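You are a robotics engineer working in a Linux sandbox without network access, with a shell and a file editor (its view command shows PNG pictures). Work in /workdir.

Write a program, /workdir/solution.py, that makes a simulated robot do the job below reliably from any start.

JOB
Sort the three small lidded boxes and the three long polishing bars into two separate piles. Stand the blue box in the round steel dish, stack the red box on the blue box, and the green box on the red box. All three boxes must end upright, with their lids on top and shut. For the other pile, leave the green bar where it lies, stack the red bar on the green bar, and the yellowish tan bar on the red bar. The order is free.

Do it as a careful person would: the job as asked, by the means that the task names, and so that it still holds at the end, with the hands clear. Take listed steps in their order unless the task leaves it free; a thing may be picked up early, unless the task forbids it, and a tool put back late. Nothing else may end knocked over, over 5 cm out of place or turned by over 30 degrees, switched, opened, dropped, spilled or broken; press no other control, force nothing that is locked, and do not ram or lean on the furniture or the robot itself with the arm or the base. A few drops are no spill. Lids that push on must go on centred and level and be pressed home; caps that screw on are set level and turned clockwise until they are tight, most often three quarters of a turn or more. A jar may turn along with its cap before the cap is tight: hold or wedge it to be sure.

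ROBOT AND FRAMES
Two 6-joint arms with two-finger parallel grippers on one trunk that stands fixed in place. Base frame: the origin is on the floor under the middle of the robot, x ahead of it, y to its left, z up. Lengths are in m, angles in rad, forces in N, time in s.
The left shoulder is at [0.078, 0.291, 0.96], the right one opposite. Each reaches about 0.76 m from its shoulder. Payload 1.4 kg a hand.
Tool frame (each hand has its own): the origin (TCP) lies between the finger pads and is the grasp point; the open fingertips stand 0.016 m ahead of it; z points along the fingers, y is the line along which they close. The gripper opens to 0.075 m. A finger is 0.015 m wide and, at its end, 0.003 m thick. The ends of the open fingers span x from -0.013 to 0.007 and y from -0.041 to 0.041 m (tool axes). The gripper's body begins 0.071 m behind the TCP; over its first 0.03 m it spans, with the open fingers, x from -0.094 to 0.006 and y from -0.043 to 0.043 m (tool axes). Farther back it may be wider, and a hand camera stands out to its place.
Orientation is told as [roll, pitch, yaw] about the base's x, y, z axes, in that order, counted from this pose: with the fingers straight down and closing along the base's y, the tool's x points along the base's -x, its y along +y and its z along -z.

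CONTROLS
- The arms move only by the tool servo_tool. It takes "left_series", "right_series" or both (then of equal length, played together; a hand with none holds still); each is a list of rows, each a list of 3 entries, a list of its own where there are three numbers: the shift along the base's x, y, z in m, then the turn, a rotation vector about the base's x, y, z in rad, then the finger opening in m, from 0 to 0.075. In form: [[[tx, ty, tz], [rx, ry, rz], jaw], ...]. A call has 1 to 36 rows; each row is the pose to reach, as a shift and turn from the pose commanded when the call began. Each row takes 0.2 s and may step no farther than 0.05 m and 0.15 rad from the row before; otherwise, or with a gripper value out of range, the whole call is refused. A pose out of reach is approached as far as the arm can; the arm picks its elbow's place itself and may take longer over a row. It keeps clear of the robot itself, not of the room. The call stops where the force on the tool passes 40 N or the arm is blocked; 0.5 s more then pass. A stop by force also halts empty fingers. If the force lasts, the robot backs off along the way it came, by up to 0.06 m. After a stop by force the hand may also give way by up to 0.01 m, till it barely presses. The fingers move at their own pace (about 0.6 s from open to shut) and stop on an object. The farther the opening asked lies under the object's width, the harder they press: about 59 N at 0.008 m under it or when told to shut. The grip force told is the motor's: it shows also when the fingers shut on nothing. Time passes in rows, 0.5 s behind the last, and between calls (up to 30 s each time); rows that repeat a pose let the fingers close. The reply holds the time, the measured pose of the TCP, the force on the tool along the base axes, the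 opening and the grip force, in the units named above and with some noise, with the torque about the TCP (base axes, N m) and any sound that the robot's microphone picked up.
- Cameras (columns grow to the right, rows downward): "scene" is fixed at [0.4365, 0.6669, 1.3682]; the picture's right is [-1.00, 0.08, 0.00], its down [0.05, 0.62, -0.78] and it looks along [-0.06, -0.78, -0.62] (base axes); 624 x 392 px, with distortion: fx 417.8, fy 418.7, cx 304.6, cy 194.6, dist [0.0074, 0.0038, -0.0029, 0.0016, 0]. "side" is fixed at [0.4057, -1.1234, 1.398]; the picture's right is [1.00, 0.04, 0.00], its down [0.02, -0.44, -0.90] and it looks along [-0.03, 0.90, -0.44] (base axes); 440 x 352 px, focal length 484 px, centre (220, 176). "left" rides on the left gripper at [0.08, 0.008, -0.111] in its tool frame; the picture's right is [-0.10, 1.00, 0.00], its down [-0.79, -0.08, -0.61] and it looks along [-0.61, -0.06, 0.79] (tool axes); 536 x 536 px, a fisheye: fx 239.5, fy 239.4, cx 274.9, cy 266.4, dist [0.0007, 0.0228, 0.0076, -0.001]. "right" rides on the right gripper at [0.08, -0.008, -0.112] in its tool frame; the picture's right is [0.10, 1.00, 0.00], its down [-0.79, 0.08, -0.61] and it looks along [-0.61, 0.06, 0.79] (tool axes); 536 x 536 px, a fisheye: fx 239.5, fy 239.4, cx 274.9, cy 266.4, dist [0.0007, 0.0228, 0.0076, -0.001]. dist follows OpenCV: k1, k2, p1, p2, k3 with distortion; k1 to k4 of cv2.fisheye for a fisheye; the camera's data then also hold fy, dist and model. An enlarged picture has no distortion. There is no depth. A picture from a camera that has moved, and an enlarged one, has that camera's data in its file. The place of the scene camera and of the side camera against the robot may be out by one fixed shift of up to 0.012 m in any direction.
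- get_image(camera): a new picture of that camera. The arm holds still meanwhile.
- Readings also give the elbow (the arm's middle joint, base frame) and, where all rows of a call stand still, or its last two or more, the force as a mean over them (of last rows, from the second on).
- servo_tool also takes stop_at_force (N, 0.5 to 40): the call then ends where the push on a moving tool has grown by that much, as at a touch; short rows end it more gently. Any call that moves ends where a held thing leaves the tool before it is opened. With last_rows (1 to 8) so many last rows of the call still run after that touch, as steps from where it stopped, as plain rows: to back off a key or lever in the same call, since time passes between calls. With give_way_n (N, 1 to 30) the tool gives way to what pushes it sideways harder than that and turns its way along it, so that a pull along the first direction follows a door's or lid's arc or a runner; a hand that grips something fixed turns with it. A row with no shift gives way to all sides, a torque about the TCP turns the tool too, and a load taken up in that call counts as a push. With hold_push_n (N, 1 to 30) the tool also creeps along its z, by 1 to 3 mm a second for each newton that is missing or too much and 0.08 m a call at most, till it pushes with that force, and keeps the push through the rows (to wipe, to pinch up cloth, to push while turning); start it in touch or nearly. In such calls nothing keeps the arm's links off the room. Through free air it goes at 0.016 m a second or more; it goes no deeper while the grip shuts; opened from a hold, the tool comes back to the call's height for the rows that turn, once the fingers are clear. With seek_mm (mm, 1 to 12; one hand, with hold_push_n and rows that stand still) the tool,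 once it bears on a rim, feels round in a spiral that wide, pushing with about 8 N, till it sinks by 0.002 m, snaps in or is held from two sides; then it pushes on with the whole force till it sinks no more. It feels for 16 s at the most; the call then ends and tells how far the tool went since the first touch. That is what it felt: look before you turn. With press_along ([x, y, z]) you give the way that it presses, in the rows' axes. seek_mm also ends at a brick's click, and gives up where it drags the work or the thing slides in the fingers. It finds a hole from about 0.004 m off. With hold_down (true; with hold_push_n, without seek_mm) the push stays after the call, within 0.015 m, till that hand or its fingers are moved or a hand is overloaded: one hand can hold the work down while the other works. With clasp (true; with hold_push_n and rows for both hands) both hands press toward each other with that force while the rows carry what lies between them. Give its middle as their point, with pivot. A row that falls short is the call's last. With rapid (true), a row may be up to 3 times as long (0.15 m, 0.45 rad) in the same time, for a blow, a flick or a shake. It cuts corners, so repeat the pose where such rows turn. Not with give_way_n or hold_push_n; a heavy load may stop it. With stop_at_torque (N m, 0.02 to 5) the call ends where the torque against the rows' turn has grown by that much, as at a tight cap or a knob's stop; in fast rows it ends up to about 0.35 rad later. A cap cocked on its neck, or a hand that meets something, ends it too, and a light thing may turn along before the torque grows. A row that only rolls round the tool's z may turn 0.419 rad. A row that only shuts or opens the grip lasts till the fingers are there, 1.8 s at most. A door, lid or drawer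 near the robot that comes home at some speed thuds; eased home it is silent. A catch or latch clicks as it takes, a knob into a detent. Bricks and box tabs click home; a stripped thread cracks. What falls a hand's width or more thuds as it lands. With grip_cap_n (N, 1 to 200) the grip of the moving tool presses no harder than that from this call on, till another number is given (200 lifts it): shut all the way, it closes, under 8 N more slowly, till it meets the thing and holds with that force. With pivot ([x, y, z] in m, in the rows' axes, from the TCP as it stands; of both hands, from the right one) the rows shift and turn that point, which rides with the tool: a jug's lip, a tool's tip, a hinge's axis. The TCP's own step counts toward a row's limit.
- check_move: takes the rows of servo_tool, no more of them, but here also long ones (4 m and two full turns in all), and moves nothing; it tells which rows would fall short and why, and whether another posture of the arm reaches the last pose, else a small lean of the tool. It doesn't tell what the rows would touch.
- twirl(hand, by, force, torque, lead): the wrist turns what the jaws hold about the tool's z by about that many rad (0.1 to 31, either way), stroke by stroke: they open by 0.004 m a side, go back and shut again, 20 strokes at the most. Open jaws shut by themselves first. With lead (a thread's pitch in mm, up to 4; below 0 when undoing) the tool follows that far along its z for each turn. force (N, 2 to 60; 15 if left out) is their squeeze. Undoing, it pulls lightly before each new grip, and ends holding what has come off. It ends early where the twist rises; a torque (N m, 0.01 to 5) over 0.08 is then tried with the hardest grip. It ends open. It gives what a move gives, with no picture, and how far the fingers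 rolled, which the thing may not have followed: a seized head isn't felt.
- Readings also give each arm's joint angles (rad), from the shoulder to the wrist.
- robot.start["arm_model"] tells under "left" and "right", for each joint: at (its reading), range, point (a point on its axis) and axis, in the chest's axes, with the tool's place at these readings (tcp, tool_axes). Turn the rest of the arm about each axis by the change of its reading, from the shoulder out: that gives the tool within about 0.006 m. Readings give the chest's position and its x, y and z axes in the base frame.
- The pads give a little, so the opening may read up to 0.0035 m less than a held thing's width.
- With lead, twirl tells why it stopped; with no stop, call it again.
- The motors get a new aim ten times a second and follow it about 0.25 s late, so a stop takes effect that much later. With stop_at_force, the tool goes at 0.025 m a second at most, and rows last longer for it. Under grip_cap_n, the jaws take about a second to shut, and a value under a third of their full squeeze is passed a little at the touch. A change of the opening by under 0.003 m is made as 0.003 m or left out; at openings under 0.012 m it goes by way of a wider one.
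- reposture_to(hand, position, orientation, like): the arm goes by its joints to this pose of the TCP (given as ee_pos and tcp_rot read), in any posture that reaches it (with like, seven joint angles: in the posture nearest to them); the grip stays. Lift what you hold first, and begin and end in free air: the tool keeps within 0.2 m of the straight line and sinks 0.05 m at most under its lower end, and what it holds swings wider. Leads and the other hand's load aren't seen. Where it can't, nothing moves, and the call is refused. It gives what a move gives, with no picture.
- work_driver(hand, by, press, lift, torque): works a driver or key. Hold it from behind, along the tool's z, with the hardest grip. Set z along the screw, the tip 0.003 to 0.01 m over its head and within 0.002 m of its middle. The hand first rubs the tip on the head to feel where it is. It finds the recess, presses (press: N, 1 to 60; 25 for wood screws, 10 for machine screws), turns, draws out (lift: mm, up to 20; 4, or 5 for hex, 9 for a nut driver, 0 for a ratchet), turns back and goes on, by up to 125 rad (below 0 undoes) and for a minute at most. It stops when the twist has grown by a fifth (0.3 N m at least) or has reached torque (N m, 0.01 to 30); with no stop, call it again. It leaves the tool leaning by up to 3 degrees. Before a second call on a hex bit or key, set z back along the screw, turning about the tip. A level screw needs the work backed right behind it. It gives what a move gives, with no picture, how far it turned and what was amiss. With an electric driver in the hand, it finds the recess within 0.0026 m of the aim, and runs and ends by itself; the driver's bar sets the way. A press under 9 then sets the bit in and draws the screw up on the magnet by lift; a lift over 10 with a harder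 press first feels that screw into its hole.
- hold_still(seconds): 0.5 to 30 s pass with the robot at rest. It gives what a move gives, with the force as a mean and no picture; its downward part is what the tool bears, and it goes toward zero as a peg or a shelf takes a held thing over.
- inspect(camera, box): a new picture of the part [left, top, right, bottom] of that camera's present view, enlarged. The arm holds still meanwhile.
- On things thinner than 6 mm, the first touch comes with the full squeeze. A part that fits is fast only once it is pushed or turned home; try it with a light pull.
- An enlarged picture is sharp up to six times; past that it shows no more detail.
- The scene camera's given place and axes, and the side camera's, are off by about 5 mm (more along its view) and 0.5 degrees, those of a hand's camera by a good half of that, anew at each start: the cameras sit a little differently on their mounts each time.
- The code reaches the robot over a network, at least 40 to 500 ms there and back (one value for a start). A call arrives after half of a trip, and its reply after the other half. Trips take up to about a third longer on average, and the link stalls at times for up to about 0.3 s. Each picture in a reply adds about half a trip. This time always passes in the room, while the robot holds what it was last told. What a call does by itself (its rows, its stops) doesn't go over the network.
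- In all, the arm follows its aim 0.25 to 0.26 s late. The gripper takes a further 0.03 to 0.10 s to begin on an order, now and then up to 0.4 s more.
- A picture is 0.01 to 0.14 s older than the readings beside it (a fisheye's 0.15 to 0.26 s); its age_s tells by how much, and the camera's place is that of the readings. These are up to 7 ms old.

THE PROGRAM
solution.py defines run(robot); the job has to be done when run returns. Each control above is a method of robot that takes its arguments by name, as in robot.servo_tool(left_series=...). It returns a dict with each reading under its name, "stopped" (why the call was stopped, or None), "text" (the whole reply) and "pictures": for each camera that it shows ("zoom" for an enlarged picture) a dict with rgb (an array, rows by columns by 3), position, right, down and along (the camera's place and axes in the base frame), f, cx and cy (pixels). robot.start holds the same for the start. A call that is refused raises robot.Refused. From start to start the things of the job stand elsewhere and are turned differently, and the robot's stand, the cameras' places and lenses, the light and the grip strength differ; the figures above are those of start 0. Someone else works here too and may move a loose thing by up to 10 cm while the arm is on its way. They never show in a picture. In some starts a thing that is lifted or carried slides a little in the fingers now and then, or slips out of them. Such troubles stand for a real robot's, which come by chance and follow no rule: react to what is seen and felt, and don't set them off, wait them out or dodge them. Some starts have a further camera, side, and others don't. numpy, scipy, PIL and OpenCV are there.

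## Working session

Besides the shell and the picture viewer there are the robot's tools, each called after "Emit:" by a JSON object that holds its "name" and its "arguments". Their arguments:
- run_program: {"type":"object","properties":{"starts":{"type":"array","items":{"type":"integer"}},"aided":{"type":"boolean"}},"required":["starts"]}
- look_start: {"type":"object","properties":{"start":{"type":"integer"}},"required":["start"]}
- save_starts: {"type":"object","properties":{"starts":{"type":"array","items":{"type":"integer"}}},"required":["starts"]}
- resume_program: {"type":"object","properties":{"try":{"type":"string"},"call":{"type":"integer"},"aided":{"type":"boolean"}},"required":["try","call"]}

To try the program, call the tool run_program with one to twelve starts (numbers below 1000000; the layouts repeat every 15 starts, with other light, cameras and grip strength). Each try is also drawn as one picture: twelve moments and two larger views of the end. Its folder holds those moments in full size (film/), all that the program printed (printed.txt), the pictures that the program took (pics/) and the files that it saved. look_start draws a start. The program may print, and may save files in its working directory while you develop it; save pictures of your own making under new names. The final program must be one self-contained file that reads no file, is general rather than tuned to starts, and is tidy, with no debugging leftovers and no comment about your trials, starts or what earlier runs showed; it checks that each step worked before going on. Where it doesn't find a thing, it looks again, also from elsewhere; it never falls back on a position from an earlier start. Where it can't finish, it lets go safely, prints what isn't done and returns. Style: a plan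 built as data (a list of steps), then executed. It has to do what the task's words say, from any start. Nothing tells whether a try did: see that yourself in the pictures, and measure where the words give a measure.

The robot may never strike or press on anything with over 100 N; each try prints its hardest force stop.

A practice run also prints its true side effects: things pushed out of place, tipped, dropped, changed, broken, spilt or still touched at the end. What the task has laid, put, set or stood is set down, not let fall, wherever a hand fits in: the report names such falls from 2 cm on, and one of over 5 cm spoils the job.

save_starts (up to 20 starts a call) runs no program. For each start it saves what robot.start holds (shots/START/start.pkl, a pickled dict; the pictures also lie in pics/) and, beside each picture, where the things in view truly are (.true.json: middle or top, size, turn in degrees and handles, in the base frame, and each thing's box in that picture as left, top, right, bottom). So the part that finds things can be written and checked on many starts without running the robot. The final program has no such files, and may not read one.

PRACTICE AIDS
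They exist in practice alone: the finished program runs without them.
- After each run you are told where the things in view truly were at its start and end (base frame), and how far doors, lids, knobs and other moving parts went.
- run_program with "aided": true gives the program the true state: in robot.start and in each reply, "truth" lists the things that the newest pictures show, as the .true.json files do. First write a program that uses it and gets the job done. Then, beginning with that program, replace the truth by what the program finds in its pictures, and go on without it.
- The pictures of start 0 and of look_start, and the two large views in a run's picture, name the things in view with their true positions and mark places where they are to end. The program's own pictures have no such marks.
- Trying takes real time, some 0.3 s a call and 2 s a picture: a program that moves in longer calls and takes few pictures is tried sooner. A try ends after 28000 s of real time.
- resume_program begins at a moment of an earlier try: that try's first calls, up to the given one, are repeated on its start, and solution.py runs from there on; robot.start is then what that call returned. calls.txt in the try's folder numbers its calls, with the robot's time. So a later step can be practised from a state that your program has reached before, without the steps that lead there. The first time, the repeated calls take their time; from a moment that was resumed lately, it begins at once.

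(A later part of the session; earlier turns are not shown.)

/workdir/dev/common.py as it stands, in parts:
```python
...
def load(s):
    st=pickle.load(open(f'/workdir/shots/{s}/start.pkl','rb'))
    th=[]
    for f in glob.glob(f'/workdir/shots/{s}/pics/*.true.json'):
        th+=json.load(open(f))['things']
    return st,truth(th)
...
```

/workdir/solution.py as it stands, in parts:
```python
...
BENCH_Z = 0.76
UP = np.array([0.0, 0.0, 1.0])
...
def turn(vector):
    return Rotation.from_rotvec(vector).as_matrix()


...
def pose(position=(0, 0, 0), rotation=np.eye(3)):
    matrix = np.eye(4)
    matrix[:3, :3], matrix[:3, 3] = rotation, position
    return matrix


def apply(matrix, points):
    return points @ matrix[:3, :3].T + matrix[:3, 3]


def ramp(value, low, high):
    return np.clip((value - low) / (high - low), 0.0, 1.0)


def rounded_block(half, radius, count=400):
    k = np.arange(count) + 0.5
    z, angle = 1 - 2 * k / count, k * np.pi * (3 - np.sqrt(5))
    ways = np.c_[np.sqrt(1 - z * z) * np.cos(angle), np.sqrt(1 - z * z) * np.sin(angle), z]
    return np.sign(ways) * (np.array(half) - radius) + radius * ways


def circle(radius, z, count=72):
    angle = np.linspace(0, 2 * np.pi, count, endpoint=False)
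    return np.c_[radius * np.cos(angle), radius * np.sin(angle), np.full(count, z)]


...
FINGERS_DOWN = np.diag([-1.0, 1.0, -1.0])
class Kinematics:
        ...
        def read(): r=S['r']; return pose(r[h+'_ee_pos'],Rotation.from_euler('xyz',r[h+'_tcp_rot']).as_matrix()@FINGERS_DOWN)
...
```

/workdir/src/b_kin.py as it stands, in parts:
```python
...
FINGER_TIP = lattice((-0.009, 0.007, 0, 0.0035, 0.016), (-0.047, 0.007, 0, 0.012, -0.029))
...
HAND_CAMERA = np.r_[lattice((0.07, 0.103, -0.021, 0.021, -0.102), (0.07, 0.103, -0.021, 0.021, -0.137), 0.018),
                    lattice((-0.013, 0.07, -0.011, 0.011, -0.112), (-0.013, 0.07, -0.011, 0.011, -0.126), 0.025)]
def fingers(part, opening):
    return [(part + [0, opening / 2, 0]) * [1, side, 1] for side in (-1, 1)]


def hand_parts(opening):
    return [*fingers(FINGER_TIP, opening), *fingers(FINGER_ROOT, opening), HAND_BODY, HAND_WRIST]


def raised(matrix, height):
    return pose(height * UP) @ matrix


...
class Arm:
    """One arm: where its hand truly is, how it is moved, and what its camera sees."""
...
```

View /workdir/start0/pics/000_scene.png

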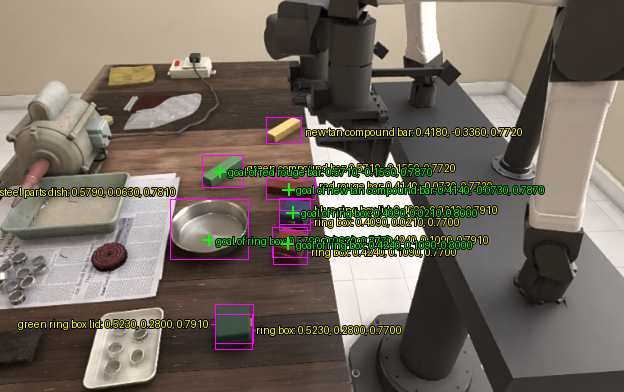

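View /workdir/start0/pics/000_left.png

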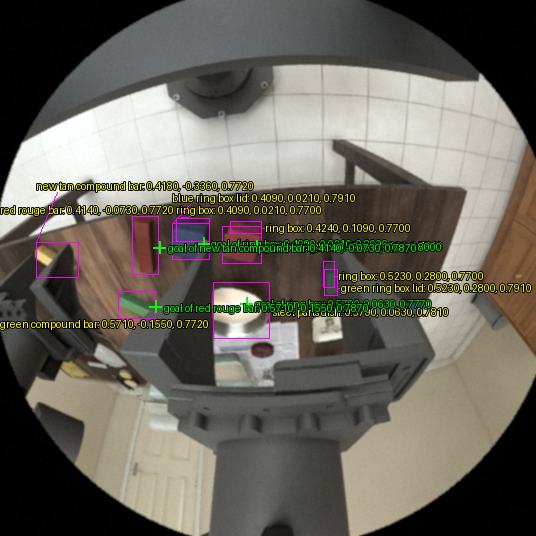

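```bash
cd /workdir && ls runs/003_start0/pics runs/006_start7/pics runs/008_start3/pics | grep png | head -100; cat runs/006_start7/solution.py | head -120; cat dev/mont.py
```

```text
000_left.png
000_right.png
000_scene.png
000_side.png
001_zoom.png
005_left.png
006_zoom.png
011_left.png
012_zoom.png
013_zoom.png
014_zoom.png
000_left.png
000_right.png
000_scene.png
000_side.png
003_zoom.png
004_zoom.png
005_zoom.png
008_zoom.png
009_zoom.png
010_zoom.png
013_zoom.png
000_left.png
000_right.png
000_scene.png
000_side.png
import numpy as np, pickle, time, os
from scipy.spatial.transform import Rotation as Rot
LOG=[]
def run(robot):
    st=robot.start
    last=[st]
    cmd={h:[np.array(st[h+'_ee_pos']),Rot.from_euler('xyz',st[h+'_tcp_rot'])] for h in ('left','right')}
    def rec(tag,r):
        LOG.append((tag,r)); 
        if 'left_ee_pos' in r: last[0]=r
        return r
    def move(hand,pos,R,jaw=0.075,step=0.03,extra=0,**kw):
        p,R0=cmd[hand]
        d=np.array(pos)-p; rv=(R*R0.inv()).as_rotvec()
        n=int(max(np.ceil(np.linalg.norm(d)/step),np.ceil(np.linalg.norm(rv)/0.12),1))
        rows=[[list(d*(k+1)/n),list(rv*(k+1)/n),jaw] for k in range(n)]
        rows+=[rows[-1]]*extra
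        cmd[hand]=[np.array(pos),R]
        r=rec(('move',hand,np.array(pos),R.as_matrix(),jaw),robot.servo_tool(**{hand+'_series':rows},**kw))
        e=np.array(r[hand+'_ee_pos'])-pos
        print(hand,np.round(pos,3),'err',np.round(e*1000,1),np.round(np.degrees((Rot.from_euler('xyz',r[hand+'_tcp_rot'])*R.inv()).as_rotvec()),1),r['stopped'],r[hand+'_contact_force'])
    def ori(yaw,pitch): return Rot.from_euler('z',yaw)*Rot.from_euler('y',-pitch)
    def zoom(cam,X,rad):
        p=st['pictures'][cam]; c=np.array([p['right'],p['down'],p['along']])@(np.array(X)-p['position'])
        u,v=p['f']*c[0]/c[2]+p['cx'],p['f']*c[1]/c[2]+p['cy']; k=p['f']*rad/c[2]
        H,W=p['rgb'].shape[:2]
        rec(('zoom',cam),robot.inspect(camera=cam,box=[int(max(u-k,0)),int(max(v-k,0)),int(min(u+k,W)),int(min(v+k,H))]))
    move('right',[0.28,-0.35,0.96],ori(0,0))
    S=st['pictures']['side']['position']
    P=np.array([0.45,0.1,0.92])
    az=np.arctan2(S[1]-P[1],S[0]-P[0])
    el=np.arctan2(S[2]-P[2]-0.03,np.hypot(*(S-P)[:2]))
    for R in (ori(az,el), Rot.from_euler('z',az)*Rot.from_euler('y',-el)*Rot.from_euler('z',-np.pi/2)):
        move('left',P,R,extra=2)
        zoom('side',P-R.apply([0,0,-0.05]),0.13)
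        zoom('side',P-R.apply([0,0,-0.03]),0.075)
        zoom('scene',P-R.apply([0,0,-0.05]),0.13)
    move('left',P,ori(az,el),jaw=0.03,extra=4)
    zoom('side',P+[0,0,0.05],0.13)
    rng=np.random.default_rng(0)
    for base,R in (([0.42,0.15,0.88],ori(0.3,0.3)),([0.55,0.08,0.88],ori(-0.4,0.5)),([0.33,0.05,0.86],ori(0.8,0.1))):
        move('left',base,R)
        p=np.array(base)
        for k in range(14):
            p=np.array(base)+rng.normal(0,0.008,3)
            move('left',p,Rot.from_rotvec(rng.normal(0,0.02,3))*R)
        for k in range(10):
            p=p+[0,0,-0.002]
            move('left',p,R)
        rec(('hold',),robot.hold_still(seconds=3)); print(last[0]['left_ee_pos'],p)
    pickle.dump((st['arm_model'],LOG),open('log.pkl','wb'))
import sys
from PIL import Image, ImageDraw
def mont(files,out,cols,scale=1.0):
    ims=[Image.open(f).convert('RGB') for f in files]
    w=max(i.width for i in ims);h=max(i.height for i in ims)
    w=int(w*scale);h=int(h*scale)
    rows=(len(ims)+cols-1)//cols
    M=Image.new('RGB',(w*cols,h*rows))
    for k,(i,f) in enumerate(zip(ims,files)):
        i=i.resize((int(i.width*scale),int(i.height*scale)),Image.LANCZOS)
        ImageDraw.Draw(i).text((3,3),f[-40:],fill=(255,255,0))
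        M.paste(i,((k%cols)*w,(k//cols)*h))
    M.save(out)
if __name__=='__main__':
    mont(sys.argv[4:],sys.argv[1],int(sys.argv[2]),float(sys.argv[3]))
```

```bash
cd /workdir && python dev/mont.py view/a.png 3 0.8 runs/003_start0/pics/00[1-9]*.png runs/003_start0/pics/01*.png; python -c "
from PIL import Image
import glob
for f in sorted(glob.glob('runs/003_start0/pics/*.png')): print(f, Image.open(f).size)"; cat runs/003_start0/solution.py | head -80
```

```text
runs/003_start0/pics/000_left.png (536, 536)
runs/003_start0/pics/000_right.png (536, 536)
runs/003_start0/pics/000_scene.png (624, 392)
runs/003_start0/pics/000_side.png (440, 352)
runs/003_start0/pics/001_zoom.png (624, 388)
runs/003_start0/pics/005_left.png (536, 536)
runs/003_start0/pics/006_zoom.png (536, 536)
runs/003_start0/pics/011_left.png (536, 536)
runs/003_start0/pics/012_zoom.png (536, 536)
runs/003_start0/pics/013_zoom.png (536, 536)
runs/003_start0/pics/014_zoom.png (440, 352)
import numpy as np, pickle, time, os
from scipy.spatial.transform import Rotation as Rot
LOG=[]
def run(robot):
    print('cwd',os.getcwd(), [a for a in dir(robot) if not a.startswith('_')])
    st=robot.start
    print(list(st))
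    last=[st]
    def rec(tag,r):
        LOG.append((tag,r)); 
        if 'left_ee_pos' in r: last[0]=r
        print('==',tag,list(r.get('pictures',{})),r.get('stopped'),[k for k in r if k not in st]); print(r['text'])
        return r
    def move(hand,pos,yaw,jaw,**kw):
        p=np.array(last[0][hand+'_ee_pos']); R=Rot.from_euler('xyz',last[0][hand+'_tcp_rot'])
        d=np.array(pos)-p; rv=(Rot.from_euler('z',yaw)*R.inv()).as_rotvec()
        n=int(max(np.ceil(np.linalg.norm(d)/0.03),np.ceil(np.linalg.norm(rv)/0.12),1))
        rows=[[list(d*(k+1)/n),list(rv*(k+1)/n),jaw] for k in range(n)]
        return rec(f'move {hand} {pos} {yaw}',robot.servo_tool(**{hand+'_series':rows},**kw))
    T={t['name']:t for t in st['truth']} if isinstance(st['truth'],list) else None
    print(st['truth'])
    b=T['red ring box lid']; c=np.array(b['centre']); 
    yaw=np.arctan2(b['axis'][1],b['axis'][0])-np.pi/2; yaw=(yaw+np.pi/2)%np.pi-np.pi/2
    rec('insp',robot.inspect(camera='scene',box=[220,170,330,280]))
    rec('chk',robot.check_move(left_series=[[[0.1,0,0],[0,0,0],0.07],[[0.9,0,0],[0,0,0],0.07]]))
    move('left',[c[0],c[1],0.90],yaw,0.075)
    move('left',[c[0],c[1],0.90],yaw,0.075)
    rec('img',robot.get_image(camera='left'))
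    rec('insp',robot.inspect(camera='left',box=[190,140,350,300]))
    move('left',[c[0],c[1],0.84],yaw,0.075)
    move('left',[c[0],c[1],0.84],yaw,0.075)
    rec('hold',robot.hold_still(seconds=0.5))
    rec('img',robot.get_image(camera='left'))
    rec('insp',robot.inspect(camera='left',box=[190,140,350,300]))
    rec('insp',robot.inspect(camera='left',box=[130,100,410,380]))
    rec('insp',robot.inspect(camera='side',box=[120,60,300,240]))
    pickle.dump(LOG,open('log.pkl','wb'))
```

View /workdir/view/a.png

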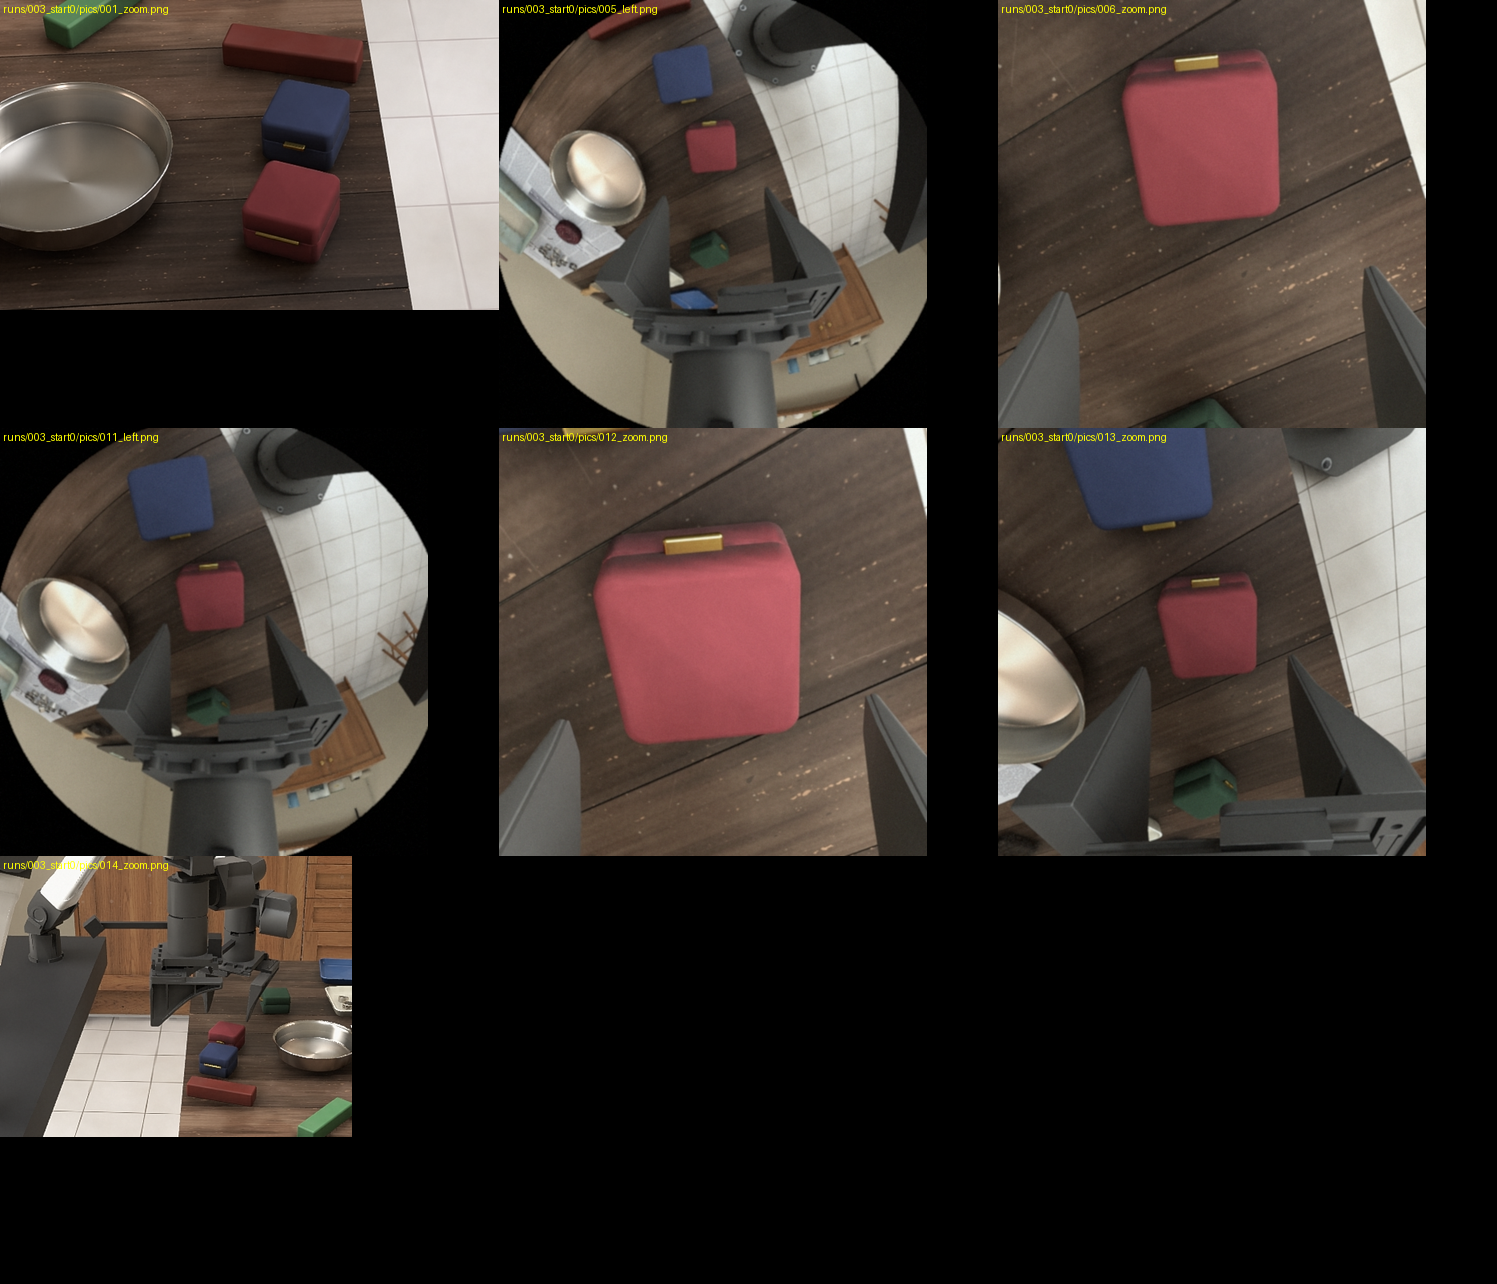

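```bash
cd /workdir && cat > src/c_plan.py <<'EOF'


# ---------------------------------------------------------------- the things, and how to take and set them

@dataclass(eq=False)
class Shape:
    half: np.ndarray       # half of its size along its own x, y and z; the fingers close along y
    cloud: np.ndarray      # points whose outline is the thing's outline
    period: float          # the turn after which the outline is the same again
    seat: float            # the height over its foot at which it bears another thing


BOX = Shape(np.array([0.027, 0.027, 0.021]), rounded_block((0.027, 0.027, 0.021), 0.005), np.pi / 2, 0.042)
BAR = Shape(np.array([0.055, 0.015, 0.012]), rounded_block((0.055, 0.015, 0.012), 0.002), np.pi, 0.024)
DISH = Shape(np.array([0.075, 0.075, 0.021]), circle(0.0745, 0.021), 0.1, 0.003)
SHELF = pose((0.0, 0.0, 0.7)), np.array([0.165, 0.44, 0.167])     # the robot's own mounting plate


@dataclass(eq=False)
class Thing:
    name: str
    colour: str
    shape: Shape
    pose: np.ndarray = None
    on: "Thing" = None     # what it stands on, None for the bench
    clasp: float = 0.0     # above 0 where a box's clasp and hinge were seen on its x sides, below 0 on its y sides

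    @property
    def foot(self):
        return BENCH_Z if self.on is None else self.on.foot + self.on.shape.seat

    @property
    def level(self):
        return self.foot + self.shape.half[2]

    @property
    def yaw(self):
        return np.arctan2(self.pose[1, 0], self.pose[0, 0])

    @property
    def cloud(self):
        return apply(self.pose, self.shape.cloud)

    def distance(self, points):
        if self.shape is not DISH:
            return block_distance(points, self.pose, self.shape.half + [0.002, 0.002, 0])
        x, y, z = np.moveaxis(points - self.pose[:3, 3], -1, 0)
        wall = np.clip(z, -0.021, 0.021)
        return np.hypot(np.hypot(x, y) - (0.068 + wall / 3), z - wall) - 0.002


def block_distance(points, place, half):
    beyond = np.abs(apply(np.linalg.inv(place), points)) - half
    return np.linalg.norm(np.maximum(beyond, 0), axis=-1) + np.minimum(beyond.max(-1), 0)


def clearance(poses, points, obstacles):
    """For each pose of the hand, the least distance of these points on it from the things and the robot's plate."""
    placed = np.einsum("nij,pj->npi", poses[:, :3, :3], points) + poses[:, None, :3, 3]
    gaps = [thing.distance(placed) for thing in obstacles] + [block_distance(placed, *SHELF)]
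    return np.min(gaps, axis=(0, 2))


def room(poses, opening, obstacles):
    """Like clearance, for the whole hand; all but the fingertips has to keep farther off."""
    tips = np.concatenate(fingers(FINGER_TIP, opening))
    rest = np.concatenate([*hand_parts(opening)[2:], HAND_CAMERA])
    lowest = (poses[:, 2, :3] @ rest.T).min(1) + poses[:, 2, 3] - BENCH_Z
    return np.minimum(clearance(poses, tips, obstacles), 0.5 * np.minimum(clearance(poses, rest, obstacles), lowest - 0.01))


TIP_GAP = 0.005        # the fingertips end this far above the foot of what they hold
LOOKOUT = 0.085        # the hand looks at its work from this much higher


@dataclass
class Grasp:
    arm: Arm
    hold: np.ndarray       # the tool's pose in the thing's frame
    opening: float
    cost: float


def holds(thing):
    """Every way to hold a thing by two opposite sides: (tool pose in its frame, opening, cost)."""
    for quarter in range(0, 4, 1 if thing.shape is BOX else 2):
        on_clasp = thing.shape is BOX and (thing.clasp > 0 if quarter % 2 else thing.clasp < 0)
        for pitch in np.radians([-15, 0, 10, 20, 25, 30, 35, 40]):
            rotation = turn(quarter * np.pi / 2 * UP) @ turn([0, -pitch, 0]) @ FINGERS_DOWN
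            height = TIP_GAP - thing.shape.half[2] - (FINGER_TIP @ rotation[2]).min()
            place = -0.006 * rotation[:, 2] * [1, 1, 0] + height * UP
            opening = min(2 * thing.shape.half[1] + 0.016 + 0.005 * on_clasp, 0.075)
            yield pose(place, rotation), opening, 1.5 * on_clasp + 0.3 * abs(pitch)


def goals(thing, support):
    """Every way to stand a thing on the middle of its support: its poses, and what each costs for being askew."""
    angles = np.radians(np.arange(0, 360, 15))
    place = [*support.pose[:2, 3], support.foot + support.shape.seat + thing.shape.half[2]]
    period = support.shape.period
    askew = np.abs((angles + period / 2) % period - period / 2) * (support.shape is not DISH)
    return np.array([pose(place, turn((support.yaw + angle) * UP)) for angle in angles]), askew + 0.4 * (askew > 0.01)


def station_cost(arm, poses, opening, obstacles):
    """What it costs to work at each of these tool poses: infinite out of reach or without room."""
    margin = np.minimum(arm.margin(poses), arm.margin(raised(poses, LOOKOUT - 0.02)))
    cost = np.full(len(poses), np.inf)
    reached = margin > 0.02
    if reached.any():
        gap = room(poses[reached], opening, obstacles)
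        cost[reached] = np.where(gap > 0.001, 3 * ramp(-gap, -0.014, 0) ** 2 + 2 * ramp(-margin[reached], -0.3, 0) ** 2, np.inf)
    return cost


def best_goal(arm, hold, opening, thing, support, things):
    """The cheapest pose to set a thing down in with this hold on it, and its cost."""
    places, askew = goals(thing, support)
    others = [other for other in things if other not in (thing, support) or other.shape is DISH]
    cost = askew + station_cost(arm, places @ hold, opening - 0.004, others)
    return places[cost.argmin()], cost.min()


def grasps(arms, thing, support, things):
    """The holds with which an arm can both take the thing and set it on its support, the best first."""
    found = []
    for arm, (hold, opening, cost) in itertools.product(arms, holds(thing)):
        others = [other for other in things if other is not thing and (other is not thing.on or other.shape is DISH)]
        cost += station_cost(arm, (thing.pose @ hold)[None], opening, others)[0]
        if np.isfinite(cost):
            cost += best_goal(arm, hold, opening, thing, support, things)[1]
        if np.isfinite(cost):
            found.append(Grasp(arm, hold, opening, cost))
    return sorted(found, key=lambda grasp: grasp.cost)
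EOF
cat > dev/build.py <<'EOF'
import sys,glob,re
def build(dev=True):
    txt=''.join(open(f).read() for f in sorted(glob.glob('/workdir/src/[a-y]_*.py')))
    if dev:
        txt+=''.join(open(f).read() for f in sorted(glob.glob('/workdir/src/z_*.py')))
    else:
        txt=''.join(l for l in txt.splitlines(True) if '#DEV' not in l)
    return txt
if __name__=='__main__':
    open('/workdir/solution.py','w').write(build(len(sys.argv)<2))
EOF
cat > dev/t_plan.py <<'EOF'
import sys,time,types; sys.path[:0]=['dev','src']
from common import *
from build import build
exec(build())
def world(T):
    W={}
    for n,(c,yaw,_) in T.items():
        sh={'box':BOX,'bar':BAR,'ish':DISH}[n[-3:]]
        W[n]=Thing(n,'',sh,pose(c,turn(UP*yaw)),clasp=-1.0)
    return W
BARS=[('red bar','green bar'),('tan bar','red bar')]; BOXES=[('blue box','dish'),('red box','blue box'),('green box','red box')]
if __name__=='__main__':
  for s in range(15):
    st,T=load(s); rb=types.SimpleNamespace(start=st); arms=[Arm(rb,'left'),Arm(rb,'right')]
    for order in (BARS+BOXES,):
        W=world(T); out=[]
        for a,b in order:
            t0=time.time()
            G=grasps(arms,W[a],W[b],list(W.values()))
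            if not G:
                out.append(a+' NONE'); W[a].pose=goals(W[a],W[b])[0][0]; W[a].on=W[b]; continue
            g=G[0]; P,c=best_goal(g.arm,g.hold,g.opening,W[a],W[b],list(W.values()))
            pitch=np.degrees(np.arccos(-g.hold[2,2])); q=abs(g.hold[1,1])>.5
            W[a].pose=P; W[a].on=W[b]; per=np.degrees(W[b].shape.period)
            ask=(np.degrees(W[a].yaw-W[b].yaw)+per/2)%per-per/2
            out.append('%s %s p%2.0f%s a%3.0f c%.1f/%.1f'%(a,g.arm.name[0],pitch,'C' if q and 'box' in a else ' ',ask,g.cost-c,c))
        print(s,' | '.join(out), '%.1fs'%(time.time()-t0))
EOF
python dev/t_plan.py
```

```text
0 red bar r p25  a  0 c0.2/0.0 | tan bar r p30  a  0 c0.2/0.0 | blue box l p30  a  0 c0.2/0.3 | red box l p35  a  0 c0.4/0.0 | green box l p40  a  0 c0.3/0.0 0.1s
1 red bar r p25  a  0 c0.1/0.0 | tan bar r p25  a  0 c0.1/0.0 | blue box l p20  a  2 c0.4/0.0 | red box l p25  a  0 c0.1/0.0 | green box l p30  a  0 c0.2/0.0 0.1s
2 red bar r p10  a  0 c0.1/0.0 | tan bar r p10  a -0 c0.1/0.0 | blue box l p25  a  0 c0.1/0.1 | red box l p30  a  0 c0.9/0.0 | green box l p30  a  0 c0.2/0.0 0.1s
3 red bar r p10  a  0 c0.1/0.0 | tan bar r p20  a -0 c0.1/0.0 | blue box l p25  a  0 c0.1/0.1 | red box l p25  a  0 c0.1/0.0 | green box l p30  a  0 c0.2/0.0 0.1s
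4 red bar r p40  a  0 c1.7/0.0 | tan bar r p30  a  0 c0.2/0.0 | blue box l p20  a  0 c0.1/0.0 | red box l p20  a  0 c0.1/0.0 | green box l p25  a  0 c0.1/0.0 0.1s
5 red bar r p20  a  0 c0.1/0.0 | tan bar r p20  a  0 c0.1/0.0 | blue box l p30  a  3 c0.2/0.2 | red box l p35  a  0 c0.2/0.0 | green box l p35  a  0 c0.2/0.0 0.1s
6 red bar r p20  a -0 c0.1/0.0 | tan bar r p15  a-45 c0.1/1.5 | blue box l p20  a -2 c0.1/0.0 | red box l p10  a  0 c0.1/0.0 | green box l p10  a -0 c0.1/0.0 0.2s
7 red bar r p10  a -0 c0.1/0.0 | tan bar r p20  a  0 c0.1/0.0 | blue box l p 0  a  2 c0.0/0.9 | red box l p20  a  0 c0.1/0.0 | green box l p20  a  0 c0.1/0.0 0.2s
8 red bar r p 0  a  0 c0.6/0.2 | tan bar r p35  a  0 c0.2/0.0 | blue box l p35  a  1 c0.2/0.5 | red box l p40  a  0 c0.3/0.0 | green box l p40  a  0 c0.3/0.1 0.1s
9 red bar r p10  a  0 c0.1/0.0 | tan bar r p10  a  0 c0.1/0.0 | blue box r p 0  a  1 c0.0/1.2 | red box r p20  a  0 c0.1/0.0 | green box l p35  a  0 c0.2/0.0 0.2s
10 red bar r p 0  a  0 c0.2/0.1 | tan bar r p15  a  0 c0.1/0.0 | blue box r p35  a -3 c0.2/0.5 | red box r p40  a  0 c0.3/0.0 | green box l p40  a 15 c0.3/1.4 0.1s
11 red bar r p 0  a  0 c1.5/0.0 | tan bar r p 0  a  0 c0.0/0.0 | blue box r p25C a -1 c1.6/0.2 | red box r p30  a  0 c0.2/0.0 | green box l p35  a  0 c0.2/0.0 0.1s
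12 red bar r p25  a  0 c0.1/0.0 | tan bar r p30  a  0 c0.2/0.0 | blue box r p40  a -0 c0.3/0.8 | red box l p40  a -0 c0.3/0.0 | green box l p40  a  0 c0.3/0.5 0.1s
13 red bar r p 0  a  0 c0.0/0.0 | tan bar r p10  a  0 c0.1/0.0 | blue box r p20  a -1 c0.1/0.0 | red box r p20  a  0 c1.0/0.2 | green box l p30  a  0 c0.2/0.0 0.2s
14 red bar r p20  a  0 c0.1/0.0 | tan bar r p25  a  0 c0.1/0.0 | blue box l p20  a  3 c0.1/0.0 | red box l p20  a  0 c0.1/0.0 | green box l p25  a  0 c0.1/0.0 0.2s
```

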